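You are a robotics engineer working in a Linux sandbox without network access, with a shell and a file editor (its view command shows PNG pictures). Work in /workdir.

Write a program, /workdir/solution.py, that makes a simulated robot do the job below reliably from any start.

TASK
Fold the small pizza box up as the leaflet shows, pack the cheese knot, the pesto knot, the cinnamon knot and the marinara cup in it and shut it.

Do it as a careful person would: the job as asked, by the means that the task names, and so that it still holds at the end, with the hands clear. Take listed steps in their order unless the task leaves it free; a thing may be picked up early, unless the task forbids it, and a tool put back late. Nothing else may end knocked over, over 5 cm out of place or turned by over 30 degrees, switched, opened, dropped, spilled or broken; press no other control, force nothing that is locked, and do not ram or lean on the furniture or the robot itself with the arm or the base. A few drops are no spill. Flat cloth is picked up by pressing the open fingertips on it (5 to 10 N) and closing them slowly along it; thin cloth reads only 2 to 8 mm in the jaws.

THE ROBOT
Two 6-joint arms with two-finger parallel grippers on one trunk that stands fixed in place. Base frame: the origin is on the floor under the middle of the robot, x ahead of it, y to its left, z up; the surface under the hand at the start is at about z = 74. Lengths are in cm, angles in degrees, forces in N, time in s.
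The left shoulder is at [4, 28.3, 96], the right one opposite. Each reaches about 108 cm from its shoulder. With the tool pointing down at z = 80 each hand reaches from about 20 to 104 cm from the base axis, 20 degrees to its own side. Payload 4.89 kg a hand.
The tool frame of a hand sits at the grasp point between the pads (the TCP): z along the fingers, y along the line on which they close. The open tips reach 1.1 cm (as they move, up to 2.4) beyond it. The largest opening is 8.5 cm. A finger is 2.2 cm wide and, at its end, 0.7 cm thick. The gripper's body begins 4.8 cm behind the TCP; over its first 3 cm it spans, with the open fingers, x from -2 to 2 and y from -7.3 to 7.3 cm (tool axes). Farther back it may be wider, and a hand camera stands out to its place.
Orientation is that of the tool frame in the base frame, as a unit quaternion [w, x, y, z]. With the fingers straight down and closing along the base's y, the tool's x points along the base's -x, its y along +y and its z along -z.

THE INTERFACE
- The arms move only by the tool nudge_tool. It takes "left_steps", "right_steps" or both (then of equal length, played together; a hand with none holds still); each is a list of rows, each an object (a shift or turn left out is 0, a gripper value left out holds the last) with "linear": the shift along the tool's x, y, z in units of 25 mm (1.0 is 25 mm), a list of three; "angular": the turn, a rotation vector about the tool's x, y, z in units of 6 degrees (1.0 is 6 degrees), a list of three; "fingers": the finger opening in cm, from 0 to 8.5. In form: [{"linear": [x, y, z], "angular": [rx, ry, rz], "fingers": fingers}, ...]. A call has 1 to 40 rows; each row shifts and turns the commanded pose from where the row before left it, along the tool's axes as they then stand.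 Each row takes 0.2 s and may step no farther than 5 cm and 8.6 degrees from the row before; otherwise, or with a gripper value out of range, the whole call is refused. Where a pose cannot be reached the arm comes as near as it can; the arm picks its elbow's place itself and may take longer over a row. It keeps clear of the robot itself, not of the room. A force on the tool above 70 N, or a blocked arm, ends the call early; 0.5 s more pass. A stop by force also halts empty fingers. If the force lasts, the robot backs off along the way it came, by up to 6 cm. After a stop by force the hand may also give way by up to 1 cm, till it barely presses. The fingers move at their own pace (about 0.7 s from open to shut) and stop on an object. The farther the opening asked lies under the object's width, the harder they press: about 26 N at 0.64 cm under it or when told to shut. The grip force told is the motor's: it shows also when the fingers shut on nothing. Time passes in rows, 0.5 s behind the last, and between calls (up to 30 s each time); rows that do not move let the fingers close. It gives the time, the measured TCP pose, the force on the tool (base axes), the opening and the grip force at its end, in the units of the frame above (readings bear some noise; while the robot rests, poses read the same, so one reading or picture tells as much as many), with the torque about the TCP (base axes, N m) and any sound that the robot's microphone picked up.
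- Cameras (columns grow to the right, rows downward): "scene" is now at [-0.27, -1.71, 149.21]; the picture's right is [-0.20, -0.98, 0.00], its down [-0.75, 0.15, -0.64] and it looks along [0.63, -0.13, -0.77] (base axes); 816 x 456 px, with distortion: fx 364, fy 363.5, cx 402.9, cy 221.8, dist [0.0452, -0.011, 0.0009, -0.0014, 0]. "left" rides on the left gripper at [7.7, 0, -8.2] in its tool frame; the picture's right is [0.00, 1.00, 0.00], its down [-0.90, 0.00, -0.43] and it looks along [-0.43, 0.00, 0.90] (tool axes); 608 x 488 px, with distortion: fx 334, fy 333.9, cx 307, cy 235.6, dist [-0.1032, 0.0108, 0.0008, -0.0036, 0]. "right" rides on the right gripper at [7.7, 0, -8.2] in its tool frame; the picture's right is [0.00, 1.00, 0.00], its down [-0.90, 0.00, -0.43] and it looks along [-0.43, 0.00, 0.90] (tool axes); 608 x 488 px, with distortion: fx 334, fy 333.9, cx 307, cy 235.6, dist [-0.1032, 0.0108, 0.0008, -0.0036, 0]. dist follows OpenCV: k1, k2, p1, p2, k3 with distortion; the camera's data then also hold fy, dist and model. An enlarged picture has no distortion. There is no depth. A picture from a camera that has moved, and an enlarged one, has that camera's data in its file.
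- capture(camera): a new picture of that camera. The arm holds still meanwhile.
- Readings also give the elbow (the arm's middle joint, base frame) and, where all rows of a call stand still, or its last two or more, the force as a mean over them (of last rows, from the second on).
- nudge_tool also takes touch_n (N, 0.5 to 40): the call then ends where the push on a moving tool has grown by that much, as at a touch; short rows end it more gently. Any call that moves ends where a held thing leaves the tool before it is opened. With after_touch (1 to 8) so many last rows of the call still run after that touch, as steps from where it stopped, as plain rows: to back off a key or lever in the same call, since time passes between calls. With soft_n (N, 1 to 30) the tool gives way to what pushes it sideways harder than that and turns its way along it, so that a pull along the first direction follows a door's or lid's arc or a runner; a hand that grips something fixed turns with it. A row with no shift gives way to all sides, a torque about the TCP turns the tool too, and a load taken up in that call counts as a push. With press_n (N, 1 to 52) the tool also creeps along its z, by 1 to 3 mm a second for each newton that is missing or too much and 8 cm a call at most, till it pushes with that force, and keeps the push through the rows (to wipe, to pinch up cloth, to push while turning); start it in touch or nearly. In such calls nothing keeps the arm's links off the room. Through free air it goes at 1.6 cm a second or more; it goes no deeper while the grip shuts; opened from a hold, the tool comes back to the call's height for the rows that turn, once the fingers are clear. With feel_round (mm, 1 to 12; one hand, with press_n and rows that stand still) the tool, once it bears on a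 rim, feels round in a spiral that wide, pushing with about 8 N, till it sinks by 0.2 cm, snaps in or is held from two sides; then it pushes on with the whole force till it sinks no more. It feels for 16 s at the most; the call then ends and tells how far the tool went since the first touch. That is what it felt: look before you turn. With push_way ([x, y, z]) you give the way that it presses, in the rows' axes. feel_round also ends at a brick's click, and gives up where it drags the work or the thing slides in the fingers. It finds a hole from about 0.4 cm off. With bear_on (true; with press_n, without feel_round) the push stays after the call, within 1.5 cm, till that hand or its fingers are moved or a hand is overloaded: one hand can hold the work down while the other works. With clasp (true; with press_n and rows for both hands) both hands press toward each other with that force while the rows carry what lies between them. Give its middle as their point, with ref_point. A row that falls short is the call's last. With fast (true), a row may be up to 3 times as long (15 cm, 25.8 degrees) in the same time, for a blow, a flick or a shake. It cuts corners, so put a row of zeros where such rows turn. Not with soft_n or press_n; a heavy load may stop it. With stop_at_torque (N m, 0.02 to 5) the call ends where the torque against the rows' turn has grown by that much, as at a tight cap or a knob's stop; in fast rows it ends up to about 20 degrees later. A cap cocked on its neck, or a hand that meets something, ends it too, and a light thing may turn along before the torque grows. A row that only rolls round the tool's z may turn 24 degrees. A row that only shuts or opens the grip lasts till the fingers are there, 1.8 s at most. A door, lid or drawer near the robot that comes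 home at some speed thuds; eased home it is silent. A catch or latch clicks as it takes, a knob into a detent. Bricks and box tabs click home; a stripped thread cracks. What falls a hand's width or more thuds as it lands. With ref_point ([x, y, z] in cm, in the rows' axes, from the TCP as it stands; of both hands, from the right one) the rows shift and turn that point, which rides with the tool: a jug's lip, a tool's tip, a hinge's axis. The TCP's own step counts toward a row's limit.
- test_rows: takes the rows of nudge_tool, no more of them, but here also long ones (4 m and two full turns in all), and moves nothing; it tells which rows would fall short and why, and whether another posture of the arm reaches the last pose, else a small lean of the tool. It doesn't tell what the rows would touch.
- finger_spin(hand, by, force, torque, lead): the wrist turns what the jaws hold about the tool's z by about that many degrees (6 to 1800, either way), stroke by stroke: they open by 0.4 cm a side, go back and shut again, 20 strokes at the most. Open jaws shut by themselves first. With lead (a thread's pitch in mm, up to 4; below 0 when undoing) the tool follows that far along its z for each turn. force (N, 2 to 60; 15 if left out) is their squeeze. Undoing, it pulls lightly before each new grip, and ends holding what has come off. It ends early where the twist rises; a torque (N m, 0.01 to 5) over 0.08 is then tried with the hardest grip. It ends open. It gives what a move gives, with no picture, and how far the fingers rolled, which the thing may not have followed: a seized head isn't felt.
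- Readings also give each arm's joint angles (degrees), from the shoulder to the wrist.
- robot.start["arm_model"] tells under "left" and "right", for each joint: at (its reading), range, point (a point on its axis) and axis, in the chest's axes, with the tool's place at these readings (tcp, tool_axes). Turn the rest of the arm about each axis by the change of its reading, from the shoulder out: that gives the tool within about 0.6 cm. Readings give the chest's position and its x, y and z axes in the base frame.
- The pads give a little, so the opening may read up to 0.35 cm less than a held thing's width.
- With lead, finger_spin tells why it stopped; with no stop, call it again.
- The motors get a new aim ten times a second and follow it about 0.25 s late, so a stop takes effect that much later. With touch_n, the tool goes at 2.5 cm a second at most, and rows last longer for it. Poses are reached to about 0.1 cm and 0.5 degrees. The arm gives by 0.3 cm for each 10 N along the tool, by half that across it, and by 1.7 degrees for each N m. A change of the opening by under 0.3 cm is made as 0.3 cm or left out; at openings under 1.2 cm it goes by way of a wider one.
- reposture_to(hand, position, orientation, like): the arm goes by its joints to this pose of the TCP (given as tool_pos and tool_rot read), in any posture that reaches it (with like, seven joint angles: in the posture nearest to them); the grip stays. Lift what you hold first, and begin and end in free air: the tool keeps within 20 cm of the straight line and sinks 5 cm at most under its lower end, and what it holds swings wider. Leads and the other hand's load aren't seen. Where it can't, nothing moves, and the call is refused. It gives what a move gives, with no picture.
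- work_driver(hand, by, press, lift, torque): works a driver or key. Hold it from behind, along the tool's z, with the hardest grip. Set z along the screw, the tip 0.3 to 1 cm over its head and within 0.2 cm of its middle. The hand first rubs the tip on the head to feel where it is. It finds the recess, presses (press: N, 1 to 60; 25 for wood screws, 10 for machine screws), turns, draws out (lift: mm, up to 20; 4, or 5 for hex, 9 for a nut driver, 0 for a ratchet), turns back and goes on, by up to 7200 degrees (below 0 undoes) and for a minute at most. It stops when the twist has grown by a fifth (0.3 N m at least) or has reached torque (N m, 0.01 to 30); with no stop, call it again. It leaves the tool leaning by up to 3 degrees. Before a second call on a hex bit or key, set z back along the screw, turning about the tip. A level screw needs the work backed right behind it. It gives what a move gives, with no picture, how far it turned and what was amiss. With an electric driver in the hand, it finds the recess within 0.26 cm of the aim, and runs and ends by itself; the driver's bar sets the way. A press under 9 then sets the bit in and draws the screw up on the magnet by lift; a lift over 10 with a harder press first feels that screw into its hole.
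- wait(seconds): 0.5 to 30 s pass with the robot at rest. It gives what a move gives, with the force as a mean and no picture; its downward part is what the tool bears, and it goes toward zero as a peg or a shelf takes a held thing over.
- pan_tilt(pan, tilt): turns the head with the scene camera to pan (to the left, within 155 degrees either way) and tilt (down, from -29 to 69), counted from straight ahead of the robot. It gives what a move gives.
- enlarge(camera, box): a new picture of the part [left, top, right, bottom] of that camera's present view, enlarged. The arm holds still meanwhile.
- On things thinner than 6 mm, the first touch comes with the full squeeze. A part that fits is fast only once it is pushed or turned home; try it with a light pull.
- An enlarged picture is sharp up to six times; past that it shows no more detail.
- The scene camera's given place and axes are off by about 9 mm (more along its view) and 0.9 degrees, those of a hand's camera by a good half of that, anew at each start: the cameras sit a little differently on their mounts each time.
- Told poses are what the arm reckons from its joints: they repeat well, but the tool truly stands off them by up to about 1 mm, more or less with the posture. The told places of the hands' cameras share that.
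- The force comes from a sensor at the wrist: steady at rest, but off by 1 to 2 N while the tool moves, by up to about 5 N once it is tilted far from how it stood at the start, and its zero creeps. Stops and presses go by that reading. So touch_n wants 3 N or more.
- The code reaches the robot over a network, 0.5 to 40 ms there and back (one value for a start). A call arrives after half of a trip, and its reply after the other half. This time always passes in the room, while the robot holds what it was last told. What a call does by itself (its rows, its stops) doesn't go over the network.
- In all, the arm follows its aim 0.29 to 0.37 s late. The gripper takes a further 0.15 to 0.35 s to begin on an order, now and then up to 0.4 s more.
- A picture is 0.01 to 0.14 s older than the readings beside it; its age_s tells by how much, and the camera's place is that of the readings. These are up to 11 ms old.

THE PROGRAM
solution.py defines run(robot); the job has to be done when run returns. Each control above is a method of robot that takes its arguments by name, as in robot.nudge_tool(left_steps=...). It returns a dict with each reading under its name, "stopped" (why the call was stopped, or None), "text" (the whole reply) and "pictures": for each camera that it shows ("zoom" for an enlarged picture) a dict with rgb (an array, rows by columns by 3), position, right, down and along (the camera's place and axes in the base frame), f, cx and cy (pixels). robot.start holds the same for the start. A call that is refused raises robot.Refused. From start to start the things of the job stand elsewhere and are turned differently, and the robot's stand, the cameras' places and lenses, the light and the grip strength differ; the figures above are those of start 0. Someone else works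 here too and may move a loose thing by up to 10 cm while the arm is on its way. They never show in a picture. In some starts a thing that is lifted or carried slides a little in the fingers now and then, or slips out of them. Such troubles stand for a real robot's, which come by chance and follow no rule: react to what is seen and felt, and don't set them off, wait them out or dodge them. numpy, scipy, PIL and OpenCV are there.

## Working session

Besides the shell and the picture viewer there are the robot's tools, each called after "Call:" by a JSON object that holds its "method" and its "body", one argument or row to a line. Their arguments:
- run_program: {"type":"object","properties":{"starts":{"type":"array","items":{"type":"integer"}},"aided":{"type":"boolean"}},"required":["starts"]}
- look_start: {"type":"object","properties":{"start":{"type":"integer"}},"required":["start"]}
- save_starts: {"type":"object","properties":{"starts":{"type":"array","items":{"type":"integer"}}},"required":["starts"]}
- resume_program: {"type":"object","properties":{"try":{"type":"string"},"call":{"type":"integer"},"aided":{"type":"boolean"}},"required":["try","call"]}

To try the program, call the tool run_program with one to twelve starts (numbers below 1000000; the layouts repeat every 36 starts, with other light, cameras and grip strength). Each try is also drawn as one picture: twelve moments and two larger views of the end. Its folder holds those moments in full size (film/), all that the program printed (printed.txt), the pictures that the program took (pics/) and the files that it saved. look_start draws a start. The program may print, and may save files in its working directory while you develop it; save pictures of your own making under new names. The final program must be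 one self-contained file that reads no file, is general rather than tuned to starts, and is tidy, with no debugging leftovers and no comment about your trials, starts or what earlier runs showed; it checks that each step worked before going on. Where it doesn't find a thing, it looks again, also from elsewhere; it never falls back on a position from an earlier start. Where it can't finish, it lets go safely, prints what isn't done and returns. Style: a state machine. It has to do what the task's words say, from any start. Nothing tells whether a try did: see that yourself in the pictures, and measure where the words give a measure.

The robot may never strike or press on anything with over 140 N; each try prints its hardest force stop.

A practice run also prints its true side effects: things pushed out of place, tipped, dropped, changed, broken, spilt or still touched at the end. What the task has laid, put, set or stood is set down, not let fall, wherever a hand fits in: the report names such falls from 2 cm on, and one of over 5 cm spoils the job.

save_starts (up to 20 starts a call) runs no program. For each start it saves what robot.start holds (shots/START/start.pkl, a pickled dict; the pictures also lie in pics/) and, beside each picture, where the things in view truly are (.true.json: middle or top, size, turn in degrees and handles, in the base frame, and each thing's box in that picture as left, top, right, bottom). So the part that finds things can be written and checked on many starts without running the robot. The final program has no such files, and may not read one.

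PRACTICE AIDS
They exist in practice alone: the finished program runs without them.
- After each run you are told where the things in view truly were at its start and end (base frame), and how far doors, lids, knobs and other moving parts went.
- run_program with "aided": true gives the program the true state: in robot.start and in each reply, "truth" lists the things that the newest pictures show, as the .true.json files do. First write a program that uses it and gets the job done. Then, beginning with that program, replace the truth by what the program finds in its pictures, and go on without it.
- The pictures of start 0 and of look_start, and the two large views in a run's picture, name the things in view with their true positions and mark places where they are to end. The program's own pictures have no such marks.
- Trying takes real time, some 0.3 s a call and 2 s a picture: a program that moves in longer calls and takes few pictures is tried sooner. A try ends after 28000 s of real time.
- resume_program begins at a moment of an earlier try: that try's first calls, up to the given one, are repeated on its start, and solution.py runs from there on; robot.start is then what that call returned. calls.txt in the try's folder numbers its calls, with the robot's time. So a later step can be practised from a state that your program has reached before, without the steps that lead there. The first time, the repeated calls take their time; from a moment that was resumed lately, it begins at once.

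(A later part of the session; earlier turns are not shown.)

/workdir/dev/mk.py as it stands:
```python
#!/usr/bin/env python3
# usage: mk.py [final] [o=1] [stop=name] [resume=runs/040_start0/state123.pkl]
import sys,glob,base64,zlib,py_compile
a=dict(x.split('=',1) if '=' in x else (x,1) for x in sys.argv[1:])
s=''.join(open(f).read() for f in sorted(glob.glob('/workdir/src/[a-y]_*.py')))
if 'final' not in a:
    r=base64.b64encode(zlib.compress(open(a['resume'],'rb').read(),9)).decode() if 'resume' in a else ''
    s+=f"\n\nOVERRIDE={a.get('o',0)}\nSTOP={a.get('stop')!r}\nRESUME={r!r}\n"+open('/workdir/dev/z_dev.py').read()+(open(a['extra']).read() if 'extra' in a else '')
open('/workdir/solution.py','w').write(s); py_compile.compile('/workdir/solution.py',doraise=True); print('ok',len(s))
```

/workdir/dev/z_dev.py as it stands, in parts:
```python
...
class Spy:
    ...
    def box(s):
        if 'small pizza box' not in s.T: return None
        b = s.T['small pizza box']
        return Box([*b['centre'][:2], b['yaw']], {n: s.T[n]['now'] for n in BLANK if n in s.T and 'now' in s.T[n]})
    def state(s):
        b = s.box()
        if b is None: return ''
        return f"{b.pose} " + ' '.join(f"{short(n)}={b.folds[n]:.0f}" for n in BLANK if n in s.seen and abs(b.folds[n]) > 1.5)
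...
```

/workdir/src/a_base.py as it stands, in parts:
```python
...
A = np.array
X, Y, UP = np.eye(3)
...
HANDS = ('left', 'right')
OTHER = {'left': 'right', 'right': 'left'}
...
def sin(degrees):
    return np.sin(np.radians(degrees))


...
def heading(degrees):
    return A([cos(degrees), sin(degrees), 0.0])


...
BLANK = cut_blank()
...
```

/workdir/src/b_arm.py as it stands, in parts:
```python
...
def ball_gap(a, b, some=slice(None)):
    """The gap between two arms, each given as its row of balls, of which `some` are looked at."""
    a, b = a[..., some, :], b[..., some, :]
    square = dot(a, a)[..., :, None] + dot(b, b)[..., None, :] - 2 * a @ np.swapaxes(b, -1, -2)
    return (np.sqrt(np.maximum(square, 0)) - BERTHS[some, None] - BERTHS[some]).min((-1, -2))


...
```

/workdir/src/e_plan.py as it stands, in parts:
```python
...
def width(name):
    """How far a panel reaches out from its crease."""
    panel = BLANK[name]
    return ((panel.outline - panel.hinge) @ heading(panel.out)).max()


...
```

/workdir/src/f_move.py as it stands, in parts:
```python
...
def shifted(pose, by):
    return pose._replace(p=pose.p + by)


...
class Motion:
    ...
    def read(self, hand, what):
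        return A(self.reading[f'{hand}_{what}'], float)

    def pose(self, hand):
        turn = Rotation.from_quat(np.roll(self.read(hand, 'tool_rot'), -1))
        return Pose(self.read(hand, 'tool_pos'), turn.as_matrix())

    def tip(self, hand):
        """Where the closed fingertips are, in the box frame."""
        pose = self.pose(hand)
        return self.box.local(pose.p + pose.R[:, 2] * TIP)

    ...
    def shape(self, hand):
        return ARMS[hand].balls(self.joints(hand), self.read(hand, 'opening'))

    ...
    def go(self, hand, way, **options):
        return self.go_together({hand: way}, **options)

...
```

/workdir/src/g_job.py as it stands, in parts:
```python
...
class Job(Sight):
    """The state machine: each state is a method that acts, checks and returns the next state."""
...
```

```bash
cd /workdir; cat > dev/x_lift.py <<'E'

def run(robot):
    import builtins
    P = builtins.print
    spy = Spy(robot); job = spy.job = Job(spy)
    for c in ('scene', 'left', 'right'): spy.capture(camera=c)
    job.box = spy.box(); P(spy.state())
    def show(tag):
        P(tag, *(f"{h[0]} tip {job.tip(h)} F {job.read(h,'force') @ job.box.axes} T {job.read(h,'torque')}" for h in HANDS), spy.state())
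    show('start')
    hand = max(HANDS, key=lambda h: abs(job.tip(h)[0])); side = np.sign(job.tip(hand)[0])
    name = 'right side' if side > 0 else 'left side'; panel, reach = BLANK[name], width(name)
    crease, out = panel.hinge * (1, 1, 0), heading(panel.out)
    P(hand, name, reach, 'holder axis', job.box.axes.T @ job.pose(OTHER[hand]).R[:, 2], 'worker axis', job.box.axes.T @ job.pose(hand).R[:, 2])
    force = job.read(hand, 'force') @ job.box.axes @ out
    base = job.aim[hand]; base = shifted(base, -job.box.axes @ out * force / 67)
    heights = np.cumsum(np.minimum(0.08 * 1.18 ** np.arange(40), 0.45)); heights = heights[heights < reach * sin(38)]
    way = [shifted(base, job.box.axes @ (out * (np.sqrt(reach ** 2 - h ** 2) - reach) + UP * (h + 0.05))) for h in heights]
    for k in range(0, len(way), 2):
        try: job.go(hand, way[k:k + 2], step=1)
        except Trouble as e: P('STOP', e); show('after'); break
        spy.capture(camera='left'); show(k)
    P('gap', ball_gap(job.shape('left'), job.shape('right')))
    for c in ('scene', 'left', 'right'): spy.capture(camera=c)
E
python3 dev/mk.py o=0 extra=dev/x_lift.py
```

```text
ok 107212
```

Call:
{"method": "resume_program", "body": {
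  "try": "068_start416",
  "call": 82,
  "aided": true
}}

```text
start 416: the program ran to its end; ended at 199 s after 18 calls; force stops 0; side effects: knot box is still touched; picture: runs/069_start416/film.png
truly, at the start (base frame, cm): small pizza box middle [76.0, -2.1, 74.1], turned -152.0 degrees; cheese knot middle [56.7, 24.6, 75.7], turned 71.0 degrees; small pizza box inside top [76.1, -2.3, 74.3], turned -152.0 degrees; pesto knot middle [59.4, 32.6, 75.7], turned 121.0 degrees; cinnamon knot middle [48.7, 27.3, 75.7], turned 171.0 degrees; marinara cup middle [51.4, 35.3, 75.7], turned 71.0 degrees; small pizza box right side middle [65.6, -7.7, 74.1], turned to 0.0 degrees (shut 90.0, open 0.0); small pizza box right front ear middle [59.9, 3.2, 74.1], turned to -0.0 degrees (shut 90.0, open 0.0); order tray middle [54.1, 29.9, 74.6], turned 71.0 degrees; small pizza box right back ear middle [71.4, -18.4, 74.1], turned to 0.0 degrees (shut 90.0, open 0.0); small pizza box front wall middle [70.2, 8.7, 74.1], turned to -0.0 degrees (shut 90.0, open 0.0); small pizza box wall top middle [68.9, 11.2, 74.1], turned to -0.0 degrees (shut 90.0, open 0.0); small pizza box back wall middle [81.7, -12.9, 74.1], turned to -0.0 degrees (shut 90.0, open 0.0); small pizza box inner wall middle [67.5, 13.7, 74.1], turned to -0.0 degrees (shut 90.0, open 0.0); small pizza box right lid wing middle [78.0, -28.6, 74.1], turned to 0.0 degrees (shut 90.0, open 0.0); small pizza box lid middle [87.3, -23.2, 74.1], turned to 0.0 degrees (shut 90.0, open 0.0)
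truly, at the end (base frame, cm): small pizza box middle [69.8, -11.0, 74.1], turned -152.0 degrees; cheese knot middle [56.7, 24.6, 75.7], turned 71.0 degrees; small pizza box inside top [69.8, -11.2, 74.3], turned -152.0 degrees; cinnamon knot middle [48.7, 27.3, 75.7], turned 171.0 degrees; small pizza box left side middle [80.1, -5.6, 74.4], turned to 6.2 degrees (shut 90.0, open 0.0); small pizza box right side middle [61.6, -15.3, 76.7], turned to 89.1 degrees (shut 90.0, open 0.0); small pizza box front wall middle [64.1, -0.2, 74.2], turned to 0.1 degrees (shut 90.0, open 0.0); small pizza box right front ear middle [54.8, -5.6, 76.7], turned to -31.6 degrees (shut 90.0, open 0.0); small pizza box wall top middle [62.7, 2.3, 74.2], turned to 0.0 degrees (shut 90.0, open 0.0); small pizza box left front ear middle [74.4, 5.3, 74.4], turned to 0.0 degrees (shut 90.0, open 0.0); small pizza box left back ear middle [85.8, -16.3, 74.4], turned to 0.1 degrees (shut 90.0, open 0.0); small pizza box inner wall middle [61.4, 4.9, 74.2], turned to -0.0 degrees (shut 90.0, open 0.0); small pizza box back wall middle [75.5, -21.8, 74.2], turned to 0.0 degrees (shut 90.0, open 0.0); box leaflet middle [96.0, 18.2, 87.3], turned -57.0 degrees; small pizza box left lid wing middle [90.6, -27.5, 74.2], turned to 0.0 degrees (shut 90.0, open 0.0); small pizza box lid middle [80.9, -32.2, 74.2], turned to -0.0 degrees (shut 90.0, open 0.0)
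truly, parts that move: small pizza box right side turns from 90 (shut) to 0 (open) degrees: 0 at the start, 0 to 156 on the way, 89.1 at the end; small pizza box right front ear turns from 90 (shut) to 0 (open) degrees: -0 at the start, -62.5 to 0.1 on the way, -31.6 at the end; small pizza box right back ear turns from 90 (shut) to 0 (open) degrees: 0 at the start, -62.4 to 0.1 on the way, -31.6 at the end; small pizza box front wall turns from 90 (shut) to 0 (open) degrees: -0 at the start, -0 to 0.1 on the way, 0.1 at the end; small pizza box wall top turns from 90 (shut) to 0 (open) degrees: -0 at the start, -0 to -0 on the way, 0 at the end; small pizza box back wall turns from 90 (shut) to 0 (open) degrees: -0 at the start, -0 to -0 on the way, 0 at the end; small pizza box inner wall turns from 90 (shut) to 0 (open) degrees: -0 at the start, -0 to -0 on the way, -0 at the end; small pizza box right lid wing turns from 90 (shut) to 0 (open) degrees: 0 at the start, 0 to 0 on the way, 0 at the end
[  69.7  -11.  -152. ] RS=89 RFE=-32 LS=6
start l tip [ 2.35 -3.17  0.79] F [13.38 -3.6  43.9 ] T [-0.11  0.13  0.05] r tip [-15.81  -0.42  -0.04] F [-0.13  0.18  0.4 ] T [0.02 0.01 0.01] [  69.7  -11.  -152. ] RS=89 RFE=-32 LS=6
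right left side 5.1000000000000005 holder axis [-0.01  0.52 -0.85] worker axis [-0.  0. -1.]
0 l tip [ 2.34 -3.16  0.79] F [13.99 -3.93 44.3 ] T [-0.11  0.1   0.09] r tip [-15.79  -0.47   0.13] F [-0.09  0.05  0.1 ] T [-0.01  0.    0.  ] [  69.7  -11.  -152. ] RS=89 RFE=-32 LS=6
2 l tip [ 2.34 -3.16  0.79] F [13.82 -3.61 44.1 ] T [-0.06  0.1   0.1 ] r tip [-15.82  -0.37   0.32] F [ 0.05  0.09 -0.1 ] T [-0.01  0.    0.01] [  69.7  -11.  -152. ] RS=89 RFE=-32 LS=6
4 l tip [ 2.34 -3.16  0.79] F [13.78 -3.7  43.7 ] T [-0.09  0.07  0.1 ] r tip [-15.81  -0.43   0.74] F [ 0.14  0.26 -0.1 ] T [0.04 0.   0.02] [  69.7  -11.  -152. ] RS=89 RFE=-32 LS=6
6 l tip [ 2.33 -3.16  0.79] F [13.2  -3.51 44.1 ] T [-0.1   0.11  0.07] r tip [-15.69  -0.41   1.22] F [-0.27 -0.08 -0.3 ] T [-0.02  0.    0.  ] [  69.8  -11.  -152. ] RS=89 RFE=-32 LS=6
8 l tip [ 2.33 -3.16  0.79] F [13.1  -3.68 43.9 ] T [-0.1   0.13  0.06] r tip [-15.44  -0.44   1.84] F [-0.17  0.32 -0.2 ] T [0.01 0.04 0.02] [  69.8  -11.  -152. ] RS=89 RFE=-32 LS=6
10 l tip [ 2.32 -3.16  0.79] F [13.11 -3.46 43.9 ] T [-0.09  0.11  0.08] r tip [-15.05  -0.39   2.71] F [-0.27 -0.08 -0.4 ] T [-0.04  0.06  0.03] [  69.8  -11.  -152. ] RS=89 RFE=-32 LS=6
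gap 6.276271879299024
```

```bash
cd /workdir; python3 - <<'E'
s=open('dev/x_lift.py').read()
i=s.index("    force = job.read"); j=s.index("    P('gap'")
s=s[:i]+'''    base = job.aim[hand]
    way = [shifted(base, job.box.axes @ (-out * 0.15 * k - UP * 0.03 * min(k, 1))) for k in range(1, 14)]
    for part in (way[:4], way[4:7], way[7:9], way[9:10], way[10:11], way[11:12], way[12:], way[12:], way[12:]):
        try: job.go(hand, part, step=0.16)
        except Trouble as e: P('STOP', e); show('after'); break
        spy.capture(camera='left'); show(len(part))
'''+s[j:]
open('dev/x_push.py','w').write(s)
E
python3 dev/mk.py o=0 extra=dev/x_push.py
```

```text
ok 107042
```

Call:
{"method": "resume_program", "body": {
  "try": "068_start416",
  "call": 82,
  "aided": true
}}

```text
start 416: the program ran to its end; ended at 202 s after 24 calls; force stops 0; side effects: knot box is still touched; knot box left side is still touched; picture: runs/070_start416/film.png
truly, at the start (base frame, cm): small pizza box middle [76.0, -2.1, 74.1], turned -152.0 degrees; cheese knot middle [56.7, 24.6, 75.7], turned 71.0 degrees; small pizza box inside top [76.1, -2.3, 74.3], turned -152.0 degrees; pesto knot middle [59.4, 32.6, 75.7], turned 121.0 degrees; cinnamon knot middle [48.7, 27.3, 75.7], turned 171.0 degrees; marinara cup middle [51.4, 35.3, 75.7], turned 71.0 degrees; small pizza box right side middle [65.6, -7.7, 74.1], turned to 0.0 degrees (shut 90.0, open 0.0); small pizza box right front ear middle [59.9, 3.2, 74.1], turned to -0.0 degrees (shut 90.0, open 0.0); order tray middle [54.1, 29.9, 74.6], turned 71.0 degrees; small pizza box right back ear middle [71.4, -18.4, 74.1], turned to 0.0 degrees (shut 90.0, open 0.0); small pizza box front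 wall middle [70.2, 8.7, 74.1], turned to -0.0 degrees (shut 90.0, open 0.0); small pizza box wall top middle [68.9, 11.2, 74.1], turned to -0.0 degrees (shut 90.0, open 0.0); small pizza box back wall middle [81.7, -12.9, 74.1], turned to -0.0 degrees (shut 90.0, open 0.0); small pizza box inner wall middle [67.5, 13.7, 74.1], turned to -0.0 degrees (shut 90.0, open 0.0); small pizza box right lid wing middle [78.0, -28.6, 74.1], turned to 0.0 degrees (shut 90.0, open 0.0); small pizza box lid middle [87.3, -23.2, 74.1], turned to 0.0 degrees (shut 90.0, open 0.0)
truly, at the end (base frame, cm): small pizza box middle [69.6, -11.1, 74.1], turned -153.0 degrees; cheese knot middle [56.7, 24.6, 75.7], turned 71.0 degrees; small pizza box inside top [69.7, -11.3, 74.3], turned -153.0 degrees; cinnamon knot middle [48.7, 27.3, 75.7], turned 171.0 degrees; small pizza box left side middle [80.0, -5.7, 74.8], turned to 14.9 degrees (shut 90.0, open 0.0); small pizza box right side middle [61.5, -15.3, 76.7], turned to 89.1 degrees (shut 90.0, open 0.0); small pizza box front wall middle [64.0, -0.3, 74.2], turned to 0.1 degrees (shut 90.0, open 0.0); small pizza box right front ear middle [54.7, -5.6, 76.7], turned to -31.6 degrees (shut 90.0, open 0.0); small pizza box wall top middle [62.7, 2.3, 74.2], turned to 0.0 degrees (shut 90.0, open 0.0); small pizza box left front ear middle [74.3, 5.1, 74.8], turned to 0.0 degrees (shut 90.0, open 0.0); small pizza box left back ear middle [85.6, -16.6, 74.8], turned to 0.1 degrees (shut 90.0, open 0.0); small pizza box inner wall middle [61.4, 4.8, 74.2], turned to -0.0 degrees (shut 90.0, open 0.0); small pizza box back wall middle [75.3, -22.0, 74.1], turned to 0.0 degrees (shut 90.0, open 0.0); box leaflet middle [96.0, 18.2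, 87.3], turned -57.0 degrees; small pizza box left lid wing middle [90.3, -27.7, 74.2], turned to 0.0 degrees (shut 90.0, open 0.0); small pizza box lid middle [80.7, -32.3, 74.2], turned to -0.0 degrees (shut 90.0, open 0.0)
truly, parts that move: small pizza box right side turns from 90 (shut) to 0 (open) degrees: 0 at the start, 0 to 89.1 on the way, 89.1 at the end; small pizza box right front ear turns from 90 (shut) to 0 (open) degrees: -0 at the start, -31.6 to -0 on the way, -31.6 at the end; small pizza box right back ear turns from 90 (shut) to 0 (open) degrees: 0 at the start, 0 to 0 on the way, 0 at the end; small pizza box front wall turns from 90 (shut) to 0 (open) degrees: -0 at the start, -0 to 0.1 on the way, 0.1 at the end; small pizza box wall top turns from 90 (shut) to 0 (open) degrees: -0 at the start, -0 to -0 on the way, 0 at the end; small pizza box back wall turns from 90 (shut) to 0 (open) degrees: -0 at the start, -0 to -0 on the way, 0 at the end; small pizza box inner wall turns from 90 (shut) to 0 (open) degrees: -0 at the start, -0 to -0 on the way, -0 at the end; small pizza box right lid wing turns from 90 (shut) to 0 (open) degrees: 0 at the start, 0 to 0 on the way, 0 at the end
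[  69.7  -11.  -152. ] RS=89 RFE=-32 LS=6
start l tip [ 2.35 -3.17  0.79] F [13.38 -3.6  43.9 ] T [-0.11  0.13  0.05] r tip [-15.81  -0.42  -0.04] F [-0.13  0.18  0.4 ] T [0.02 0.01 0.01] [  69.7  -11.  -152. ] RS=89 RFE=-32 LS=6
right left side 5.1000000000000005 holder axis [-0.01  0.52 -0.85] worker axis [-0.  0. -1.]
4 l tip [ 2.34 -3.16  0.79] F [13.78 -3.48 43.9 ] T [-0.09  0.12  0.08] r tip [-15.3   -0.42  -0.11] F [-4.38  0.07  0.7 ] T [0.05 0.01 0.  ] [  69.7  -11.  -152. ] RS=89 RFE=-32 LS=6
3 l tip [ 2.34 -3.16  0.79] F [14.04 -3.84 44.2 ] T [-0.09  0.12  0.08] r tip [-15.25  -0.44   0.12] F [-14.74   0.82   1.  ] T [ 0.08 -0.17  0.01] [  69.7  -11.  -152. ] RS=89 RFE=-32 LS=9
2 l tip [ 2.34 -3.16  0.79] F [14.13 -3.66 44.4 ] T [-0.09  0.16  0.05] r tip [-15.23  -0.42   0.35] F [-24.22   0.88   2.6 ] T [ 0.16 -0.32 -0.03] [  69.7  -11.  -152. ] RS=89 RFE=-32 LS=11
1 l tip [ 2.34 -3.16  0.79] F [14.49 -3.85 44.8 ] T [-0.1   0.14  0.06] r tip [-15.23  -0.42   0.35] F [-27.38   1.54   2.9 ] T [ 0.21 -0.38 -0.03] [  69.7  -11.  -152. ] RS=89 RFE=-32 LS=11
1 l tip [ 2.36 -3.17  0.79] F [14.85 -3.82 44.3 ] T [-0.11  0.14  0.02] r tip [-15.15  -0.41   0.41] F [-30.05   0.57   3.4 ] T [ 0.21 -0.43 -0.05] [  69.7  -11.1 -152. ] RS=89 RFE=-32 LS=12
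1 l tip [ 2.4  -3.16  0.79] F [15.69 -3.93 44.9 ] T [-0.11  0.18  0.02] r tip [-15.1   -0.36   0.6 ] F [-31.46   1.32   4.4 ] T [ 0.2  -0.45 -0.01] [  69.7  -11.1 -152. ] RS=89 RFE=-32 LS=14
1 l tip [ 2.42 -3.16  0.79] F [16.1 -3.8 44.6] T [-0.12  0.18  0.02] r tip [-15.04  -0.34   0.69] F [-34.36   3.32   5.  ] T [ 0.21 -0.45  0.  ] [  69.7  -11.1 -153. ] RS=89 RFE=-32 LS=15
1 l tip [ 2.42 -3.15  0.79] F [16.36 -4.17 44.8 ] T [-0.14  0.18  0.03] r tip [-15.04  -0.34   0.7 ] F [-33.96   3.45   5.2 ] T [ 0.2  -0.46  0.  ] [  69.6  -11.1 -153. ] RS=89 RFE=-32 LS=15
1 l tip [ 2.42 -3.15  0.79] F [16.45 -3.99 44.9 ] T [-0.12  0.19  0.03] r tip [-15.03  -0.33   0.7 ] F [-33.96   3.45   5.3 ] T [ 0.18 -0.46  0.  ] [  69.6  -11.1 -153. ] RS=89 RFE=-32 LS=15
gap 5.174629403910021
```

```bash
cd /workdir; python3 - <<'E'
s=open('dev/x_push.py').read()
i=s.index("    for part in"); j=s.index("    P('gap'")
s=s[:i]+'''    for rep in range(8):
        try: job.go(hand, way[:12], step=0.16, rest=2)
        except Trouble as e: P('STOP', e); show('after'); break
        spy.capture(camera='left'); show(rep)
        job.go(hand, [shifted(base, job.box.axes @ out * 0.3 + 0.3 * UP), base], step=1)
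        spy.capture(camera='left'); moved = spy.box().pose - job.box.pose; job.box = spy.box()
        base = shifted(base, A([*moved[:2], 0])); way = [shifted(w, A([*moved[:2], 0])) for w in way]
        job.go(hand, [base])
'''+s[j:]
open('dev/x_push2.py','w').write(s)
E
python3 dev/mk.py o=0 extra=dev/x_push2.py
```

```text
ok 107276
```

Call:
{"method": "resume_program", "body": {
  "try": "068_start416",
  "call": 82,
  "aided": true
}}

```text
start 416: the program ran to its end; ended at 239 s after 46 calls; force stops 0; side effects: knot box is still touched; picture: runs/071_start416/film.png
truly, at the start (base frame, cm): small pizza box middle [76.0, -2.1, 74.1], turned -152.0 degrees; cheese knot middle [56.7, 24.6, 75.7], turned 71.0 degrees; small pizza box inside top [76.1, -2.3, 74.3], turned -152.0 degrees; pesto knot middle [59.4, 32.6, 75.7], turned 121.0 degrees; cinnamon knot middle [48.7, 27.3, 75.7], turned 171.0 degrees; marinara cup middle [51.4, 35.3, 75.7], turned 71.0 degrees; small pizza box right side middle [65.6, -7.7, 74.1], turned to 0.0 degrees (shut 90.0, open 0.0); small pizza box right front ear middle [59.9, 3.2, 74.1], turned to -0.0 degrees (shut 90.0, open 0.0); order tray middle [54.1, 29.9, 74.6], turned 71.0 degrees; small pizza box right back ear middle [71.4, -18.4, 74.1], turned to 0.0 degrees (shut 90.0, open 0.0); small pizza box front wall middle [70.2, 8.7, 74.1], turned to -0.0 degrees (shut 90.0, open 0.0); small pizza box wall top middle [68.9, 11.2, 74.1], turned to -0.0 degrees (shut 90.0, open 0.0); small pizza box back wall middle [81.7, -12.9, 74.1], turned to -0.0 degrees (shut 90.0, open 0.0); small pizza box inner wall middle [67.5, 13.7, 74.1], turned to -0.0 degrees (shut 90.0, open 0.0); small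 pizza box right lid wing middle [78.0, -28.6, 74.1], turned to 0.0 degrees (shut 90.0, open 0.0); small pizza box lid middle [87.3, -23.2, 74.1], turned to 0.0 degrees (shut 90.0, open 0.0)
truly, at the end (base frame, cm): small pizza box middle [69.7, -11.1, 74.1], turned -153.0 degrees; cheese knot middle [56.7, 24.6, 75.7], turned 71.0 degrees; small pizza box inside top [69.8, -11.3, 74.3], turned -153.0 degrees; cinnamon knot middle [48.7, 27.3, 75.7], turned 171.0 degrees; small pizza box left side middle [80.1, -5.8, 74.5], turned to 8.5 degrees (shut 90.0, open 0.0); small pizza box right side middle [61.5, -15.3, 76.7], turned to 89.1 degrees (shut 90.0, open 0.0); small pizza box front wall middle [64.1, -0.3, 74.2], turned to 0.1 degrees (shut 90.0, open 0.0); small pizza box right front ear middle [54.7, -5.5, 76.7], turned to -31.6 degrees (shut 90.0, open 0.0); small pizza box wall top middle [62.8, 2.3, 74.2], turned to 0.0 degrees (shut 90.0, open 0.0); small pizza box left front ear middle [74.4, 5.1, 74.5], turned to 0.0 degrees (shut 90.0, open 0.0); small pizza box inner wall middle [61.5, 4.8, 74.2], turned to -0.0 degrees (shut 90.0, open 0.0); small pizza box left back ear middle [85.6, -16.6, 74.5], turned to 0.1 degrees (shut 90.0, open 0.0); small pizza box back wall middle [75.3, -22.0, 74.1], turned to 0.0 degrees (shut 90.0, open 0.0); box leaflet middle [96.0, 18.2, 87.3], turned -57.0 degrees; small pizza box left lid wing middle [90.3, -27.8, 74.2], turned to 0.0 degrees (shut 90.0, open 0.0); small pizza box lid middle [80.6, -32.4, 74.2], turned to -0.0 degrees (shut 90.0, open 0.0)
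truly, parts that move: small pizza box right side turns from 90 (shut) to 0 (open) degrees: 0 at the start, 0 to 89.1 on the way, 89.1 at the end; small pizza box right front ear turns from 90 (shut) to 0 (open) degrees: -0 at the start, -31.6 to -0 on the way, -31.6 at the end; small pizza box right back ear turns from 90 (shut) to 0 (open) degrees: 0 at the start, 0 to 0 on the way, 0 at the end; small pizza box front wall turns from 90 (shut) to 0 (open) degrees: -0 at the start, -0 to 0.1 on the way, 0.1 at the end; small pizza box wall top turns from 90 (shut) to 0 (open) degrees: -0 at the start, -0 to -0 on the way, 0 at the end; small pizza box back wall turns from 90 (shut) to 0 (open) degrees: -0 at the start, -0 to -0 on the way, 0 at the end; small pizza box inner wall turns from 90 (shut) to 0 (open) degrees: -0 at the start, -0 to -0 on the way, -0 at the end; small pizza box right lid wing turns from 90 (shut) to 0 (open) degrees: 0 at the start, 0 to 0 on the way, 0 at the end
[  69.7  -11.  -152. ] RS=89 RFE=-32 LS=6
start l tip [ 2.35 -3.17  0.79] F [13.38 -3.6  43.9 ] T [-0.11  0.13  0.05] r tip [-15.81  -0.42  -0.04] F [-0.13  0.18  0.4 ] T [0.02 0.01 0.01] [  69.7  -11.  -152. ] RS=89 RFE=-32 LS=6
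right left side 5.1000000000000005 holder axis [-0.01  0.52 -0.85] worker axis [-0.  0. -1.]
0 l tip [ 2.39 -3.17  0.79] F [15.33 -3.96 44.9 ] T [-0.1   0.18  0.01] r tip [-15.13  -0.35   0.6 ] F [-32.23   2.64   4.4 ] T [ 0.25 -0.49 -0.01] [  69.7  -11.1 -152. ] RS=89 RFE=-32 LS=14
1 l tip [ 2.35 -3.25  0.79] F [15.34 -3.74 44.7 ] T [-0.13  0.19  0.03] r tip [-15.09  -0.46   0.62] F [-31.34   0.92   5.1 ] T [ 0.18 -0.4  -0.03] [  69.7  -11.1 -152. ] RS=89 RFE=-32 LS=17
2 l tip [ 2.36 -3.24  0.79] F [15.57 -3.3  44.6 ] T [-0.11  0.19  0.03] r tip [-15.1   -0.54   0.59] F [-31.88   0.75   5.5 ] T [ 0.18 -0.41 -0.04] [  69.7  -11.1 -153. ] RS=89 RFE=-32 LS=16
3 l tip [ 2.42 -3.19  0.79] F [15.99 -3.21 44.6 ] T [-0.12  0.15  0.06] r tip [-15.08  -0.88   0.6 ] F [-32.11   0.42   5.6 ] T [ 0.2  -0.38 -0.06] [  69.7  -11.1 -153. ] RS=89 RFE=-32 LS=16
4 l tip [ 2.41 -3.19  0.79] F [15.45 -3.16 44.6 ] T [-0.15  0.19  0.04] r tip [-15.05  -0.94   0.65] F [-31.39   0.28   5.4 ] T [ 0.23 -0.41 -0.03] [  69.7  -11.1 -153. ] RS=89 RFE=-32 LS=17
5 l tip [ 2.41 -3.18  0.79] F [15.45 -2.93 44.6 ] T [-0.14  0.19  0.03] r tip [-15.08  -1.01   0.61] F [-31.62   0.28   5.7 ] T [ 0.23 -0.38 -0.02] [  69.7  -11.1 -153. ] RS=89 RFE=-32 LS=16
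6 l tip [ 2.41 -3.18  0.79] F [15.41 -2.58 44.7 ] T [-0.12  0.19  0.05] r tip [-15.04  -1.05   0.63] F [-31.48   0.1    5.2 ] T [ 0.19 -0.4  -0.03] [  69.7  -11.1 -153. ] RS=89 RFE=-32 LS=17
7 l tip [ 2.41 -3.18  0.79] F [15.5  -2.85 44.7 ] T [-0.13  0.15  0.05] r tip [-15.07  -1.08   0.57] F [-31.71   0.11   5.3 ] T [ 0.17 -0.38 -0.05] [  69.7  -11.1 -153. ] RS=89 RFE=-32 LS=16
gap 5.357873034013991
```

```bash
cd /workdir; python3 dev/mk.py final; cp solution.py dev/final_v3.py; awk 'length>110' solution.py | wc -l; tail -4 solution.py
```

```text
ok 99783
0


def run(robot):
    Job(robot).run()
```

Call:
{"method": "run_program", "body": {
  "starts": [415,424,425,426,427,428,429,430,431,432,433,434]
}}

```text
start 415: the program ran to its end; ended at 1167 s after 482 calls; force stops 0; side effects: none; picture: runs/072_start415/film.png
truly, at the start (base frame, cm): small pizza box middle [75.5, -29.1, 74.1], turned -160.0 degrees; cheese knot middle [53.5, 1.6, 75.7], turned 153.0 degrees; small pizza box inside top [75.6, -29.2, 74.3], turned -160.0 degrees; pesto knot middle [46.1, 5.4, 75.7], turned -157.0 degrees; cinnamon knot middle [49.7, -5.9, 75.7], turned -107.0 degrees; marinara cup middle [42.2, -2.0, 75.7], turned 153.0 degrees; small pizza box right back ear middle [68.8, -44.6, 74.1], turned to 0.0 degrees (shut 90.0, open 0.0); order tray middle [47.9, -0.2, 74.6], turned 153.0 degrees; small pizza box right lid wing middle [73.9, -55.6, 74.1], turned to 0.0 degrees (shut 90.0, open 0.0); small pizza box right side middle [64.5, -33.2, 74.1], turned to 0.0 degrees (shut 90.0, open 0.0); small pizza box back wall middle [79.8, -40.5, 74.1], turned to -0.0 degrees (shut 90.0, open 0.0); small pizza box lid middle [83.9, -51.5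, 74.1], turned to -0.0 degrees (shut 90.0, open 0.0); small pizza box lid flap middle [87.8, -62.0, 74.1], turned to 0.0 degrees (shut 90.0, open 0.0); small pizza box right front ear middle [60.3, -21.7, 74.1], turned to -0.0 degrees (shut 90.0, open 0.0); small pizza box inner wall middle [69.2, -12.3, 74.1], turned to -0.0 degrees (shut 90.0, open 0.0)
truly, at the end (base frame, cm): small pizza box middle [74.4, -24.6, 74.1], turned 178.0 degrees; cheese knot middle [70.9, -28.2, 75.6], turned 155.0 degrees; small pizza box inside top [74.4, -24.8, 74.3], turned 178.0 degrees; pesto knot middle [77.6, -28.3, 75.6], turned -151.0 degrees; cinnamon knot middle [71.1, -21.3, 75.6], turned -105.0 degrees; marinara cup middle [77.6, -21.6, 75.6], turned 162.0 degrees; small pizza box wall top middle [74.8, -15.3, 79.3], turned to 88.3 degrees (shut 90.0, open 0.0); small pizza box front wall middle [74.8, -14.9, 76.7], turned to 89.4 degrees (shut 90.0, open 0.0); small pizza box lid flap middle [74.8, -16.1, 77.2], turned to 87.5 degrees (shut 90.0, open 0.0); small pizza box inner wall middle [74.8, -15.7, 76.8], turned to 90.9 degrees (shut 90.0, open 0.0); small pizza box lid middle [74.4, -25.3, 79.3], turned to 92.2 degrees (shut 90.0, open 0.0); small pizza box left lid wing middle [83.0, -25.3, 77.3], turned to 91.2 degrees (shut 90.0, open 0.0); small pizza box left side middle [83.5, -25.0, 76.7], turned to 90.6 degrees (shut 90.0, open 0.0); small pizza box left back ear middle [80.3, -34.1, 76.7], turned to 91.1 degrees (shut 90.0, open 0.0); small pizza box back wall middle [74.0, -34.4, 76.7], turned to 87.6 degrees (shut 90.0, open 0.0); small pizza box right lid wing middle [65.7, -24.6, 77.3], turned to 91.4 degrees (shut 90.0, open 0.0)
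truly, parts that move: small pizza box right back ear turns from 90 (shut) to 0 (open) degrees: 0 at the start, -68.7 to 162.4 on the way, 90.9 at the end; small pizza box right lid wing turns from 90 (shut) to 0 (open) degrees: 0 at the start, 0 to 157.8 on the way, 91.4 at the end; small pizza box right side turns from 90 (shut) to 0 (open) degrees: 0 at the start, 0 to 157.9 on the way, 90.2 at the end; small pizza box back wall turns from 90 (shut) to 0 (open) degrees: -0 at the start, -1.6 to 90.5 on the way, 87.6 at the end; small pizza box lid turns from 90 (shut) to 0 (open) degrees: -0 at the start, -1.5 to 92.2 on the way, 92.2 at the end; small pizza box lid flap turns from 90 (shut) to 0 (open) degrees: 0 at the start, 0 to 126.2 on the way, 87.5 at the end; small pizza box right front ear turns from 90 (shut) to 0 (open) degrees: -0 at the start, -68.7 to 167.6 on the way, 89.6 at the end; small pizza box inner wall turns from 90 (shut) to 0 (open) degrees: -0 at the start, -0 to 109.4 on the way, 90.9 at the end

start 424: the program ran to its end; ended at 1201 s after 485 calls; force stops 0; side effects: none; picture: runs/072_start424/film.png
truly, at the start (base frame, cm): small pizza box middle [75.1, -15.4, 74.1], turned -157.0 degrees; cheese knot middle [53.3, 8.2, 75.7], turned 105.0 degrees; small pizza box inside top [75.1, -15.6, 74.3], turned -157.0 degrees; pesto knot middle [51.1, 16.3, 75.7], turned 155.0 degrees; cinnamon knot middle [45.2, 6.0, 75.7], turned -155.0 degrees; marinara cup middle [43.0, 14.2, 75.7], turned 105.0 degrees; small pizza box right side middle [64.3, -20.0, 74.1], turned to 0.0 degrees (shut 90.0, open 0.0); small pizza box right back ear middle [69.1, -31.2, 74.1], turned to 0.0 degrees (shut 90.0,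 open 0.0); small pizza box back wall middle [79.9, -26.6, 74.1], turned to -0.0 degrees (shut 90.0, open 0.0); small pizza box right front ear middle [59.5, -8.8, 74.1], turned to -0.0 degrees (shut 90.0, open 0.0); small pizza box right lid wing middle [74.8, -41.9, 74.1], turned to 0.0 degrees (shut 90.0, open 0.0); small pizza box front wall middle [70.2, -4.2, 74.1], turned to -0.0 degrees (shut 90.0, open 0.0); small pizza box lid middle [84.5, -37.4, 74.1], turned to 0.0 degrees (shut 90.0, open 0.0); small pizza box wall top middle [69.1, -1.5, 74.1], turned to -0.0 degrees (shut 90.0, open 0.0); small pizza box inner wall middle [68.0, 1.1, 74.1], turned to 0.0 degrees (shut 90.0, open 0.0); small pizza box left side middle [85.8, -10.8, 74.1], turned to 0.0 degrees (shut 90.0, open 0.0)
truly, at the end (base frame, cm): small pizza box inside top [73.5, -12.2, 74.3], turned -159.0 degrees; small pizza box lid middle [73.7, -12.7, 79.2], turned to 92.2 degrees (shut 90.0, open 0.0); small pizza box right lid wing middle [65.5, -15.4, 77.2], turned to 91.4 degrees (shut 90.0, open 0.0); small pizza box wall top middle [70.2, -3.3, 79.2], turned to 92.8 degrees (shut 90.0, open 0.0); small pizza box right side middle [64.9, -15.2, 76.7], turned to 90.0 degrees (shut 90.0, open 0.0); small pizza box lid flap middle [70.4, -4.0, 77.1], turned to 87.5 degrees (shut 90.0, open 0.0); small pizza box inner wall middle [70.3, -3.6, 76.7], turned to 86.4 degrees (shut 90.0, open 0.0); small pizza box back wall middle [76.9, -21.2, 76.7], turned to 87.8 degrees (shut 90.0, open 0.0); small pizza box front wall middle [70.0, -3.0, 76.7], turned to 89.5 degrees (shut 90.0, open 0.0); small pizza box left lid wing middle [81.6, -9.3, 77.2], turned to 93.1 degrees (shut 90.0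, open 0.0); small pizza box left side middle [82.0, -8.8, 76.7], turned to 90.2 degrees (shut 90.0, open 0.0); box leaflet middle [87.8, 12.0, 87.3], turned -42.0 degrees; order tray middle [48.1, 11.2, 74.6], turned 105.0 degrees
truly, parts that move: small pizza box right side turns from 90 (shut) to 0 (open) degrees: 0 at the start, 0 to 157.8 on the way, 90 at the end; small pizza box right back ear turns from 90 (shut) to 0 (open) degrees: 0 at the start, -68.2 to 164.7 on the way, 92.1 at the end; small pizza box back wall turns from 90 (shut) to 0 (open) degrees: -0 at the start, -1 to 90.5 on the way, 87.8 at the end; small pizza box right front ear turns from 90 (shut) to 0 (open) degrees: -0 at the start, -68.3 to 165.3 on the way, 89.6 at the end; small pizza box right lid wing turns from 90 (shut) to 0 (open) degrees: 0 at the start, 0 to 157.7 on the way, 91.4 at the end; small pizza box front wall turns from 90 (shut) to 0 (open) degrees: -0 at the start, -0 to 90.6 on the way, 89.5 at the end; small pizza box lid turns from 90 (shut) to 0 (open) degrees: 0 at the start, -0.1 to 92.2 on the way, 92.2 at the end; small pizza box wall top turns from 90 (shut) to 0 (open) degrees: -0 at the start, -0.2 to 97.8 on the way, 92.8 at the end

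start 425: the program ran to its end; ended at 1129 s after 472 calls; force stops 0; side effects: none; picture: runs/072_start425/film.png
truly, at the start (base frame, cm): small pizza box middle [86.1, -20.6, 74.1], turned 43.0 degrees; cheese knot middle [37.8, 20.0, 75.7], turned -51.0 degrees; small pizza box inside top [86.0, -20.5, 74.3], turned 43.0 degrees; pesto knot middle [43.1, 13.5, 75.7], turned -1.0 degrees; cinnamon knot middle [44.4, 25.3, 75.7], turned 49.0 degrees; marinara cup middle [49.6, 18.8, 75.7], turned -51.0 degrees; small pizza box left back ear middle [69.3, -19.7, 74.1], turned to 0.0 degrees (shut 90.0, open 0.0); small pizza box left lid wing middle [61.7, -10.2, 74.1], turned to 0.0 degrees (shut 90.0, open 0.0); small pizza box back wall middle [77.8, -11.7, 74.1], turned to -0.0 degrees (shut 90.0, open 0.0); small pizza box left side middle [77.5, -28.6, 74.1], turned to 0.0 degrees (shut 90.0, open 0.0); small pizza box lid middle [69.8, -3.1, 74.1], turned to 0.0 degrees (shut 90.0, open 0.0); small pizza box lid flap middle [62.1, 5.1, 74.1], turned to 0.0 degrees (shut 90.0, open 0.0); order tray middle [43.7, 19.4, 74.6], turned -51.0 degrees; small pizza box right back ear middle [86.4, -3.8, 74.1], turned to 0.0 degrees (shut 90.0, open 0.0); small pizza box right lid wing middle [77.4, 4.4, 74.1], turned to 0.0 degrees (shut 90.0, open 0.0); small pizza box left front ear middle [85.9, -37.6, 74.1], turned to -0.0 degrees (shut 90.0, open 0.0)
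truly, at the end (base frame, cm): small pizza box inside top [60.0, -4.8, 74.3], turned -139.0 degrees; small pizza box lid middle [60.2, -5.1, 78.9], turned to 92.9 degrees (shut 90.0, open 0.0); small pizza box wall top middle [53.7, 2.3, 79.3], turned to 88.3 degrees (shut 90.0, open 0.0); small pizza box right lid wing middle [53.5, -10.7, 76.9], turned to 90.3 degrees (shut 90.0, open 0.0); small pizza box right side middle [53.0, -10.8, 76.7], turned to 90.3 degrees (shut 90.0, open 0.0); small pizza box inner wall middle [53.9, 2.0, 76.8], turned to 90.9 degrees (shut 90.0, open 0.0); small pizza box lid flap middle [54.2, 1.7, 76.5], turned to 87.1 degrees (shut 90.0, open 0.0); small pizza box back wall middle [66.3, -12.0, 76.7], turned to 89.1 degrees (shut 90.0, open 0.0); small pizza box front wall middle [53.5, 2.5, 76.7], turned to 89.4 degrees (shut 90.0, open 0.0); small pizza box left lid wing middle [66.6, 0.8, 76.9], turned to 90.8 degrees (shut 90.0, open 0.0); small pizza box left side middle [66.7, 1.3, 76.7], turned to 90.5 degrees (shut 90.0, open 0.0); order tray middle [43.7, 19.4, 74.6], turned -51.0 degrees
truly, parts that move: small pizza box left back ear turns from 90 (shut) to 0 (open) degrees: 0 at the start, -66.9 to 166.4 on the way, 93.9 at the end; small pizza box left lid wing turns from 90 (shut) to 0 (open) degrees: 0 at the start, 0 to 156.7 on the way, 90.8 at the end; small pizza box back wall turns from 90 (shut) to 0 (open) degrees: -0 at the start, -0.1 to 90.6 on the way, 89.1 at the end; small pizza box left side turns from 90 (shut) to 0 (open) degrees: 0 at the start, 0 to 157.4 on the way, 90.5 at the end; small pizza box lid turns from 90 (shut) to 0 (open) degrees: 0 at the start, 0 to 92.9 on the way, 92.9 at the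 end; small pizza box lid flap turns from 90 (shut) to 0 (open) degrees: 0 at the start, 0 to 121.2 on the way, 87.1 at the end; small pizza box right back ear turns from 90 (shut) to 0 (open) degrees: 0 at the start, -68.5 to 160.9 on the way, 91 at the end; small pizza box right lid wing turns from 90 (shut) to 0 (open) degrees: 0 at the start, 0 to 156 on the way, 90.3 at the end

start 426: the program ran to its end; ended at 1186 s after 491 calls; force stops 0; side effects: none; picture: runs/072_start426/film.png
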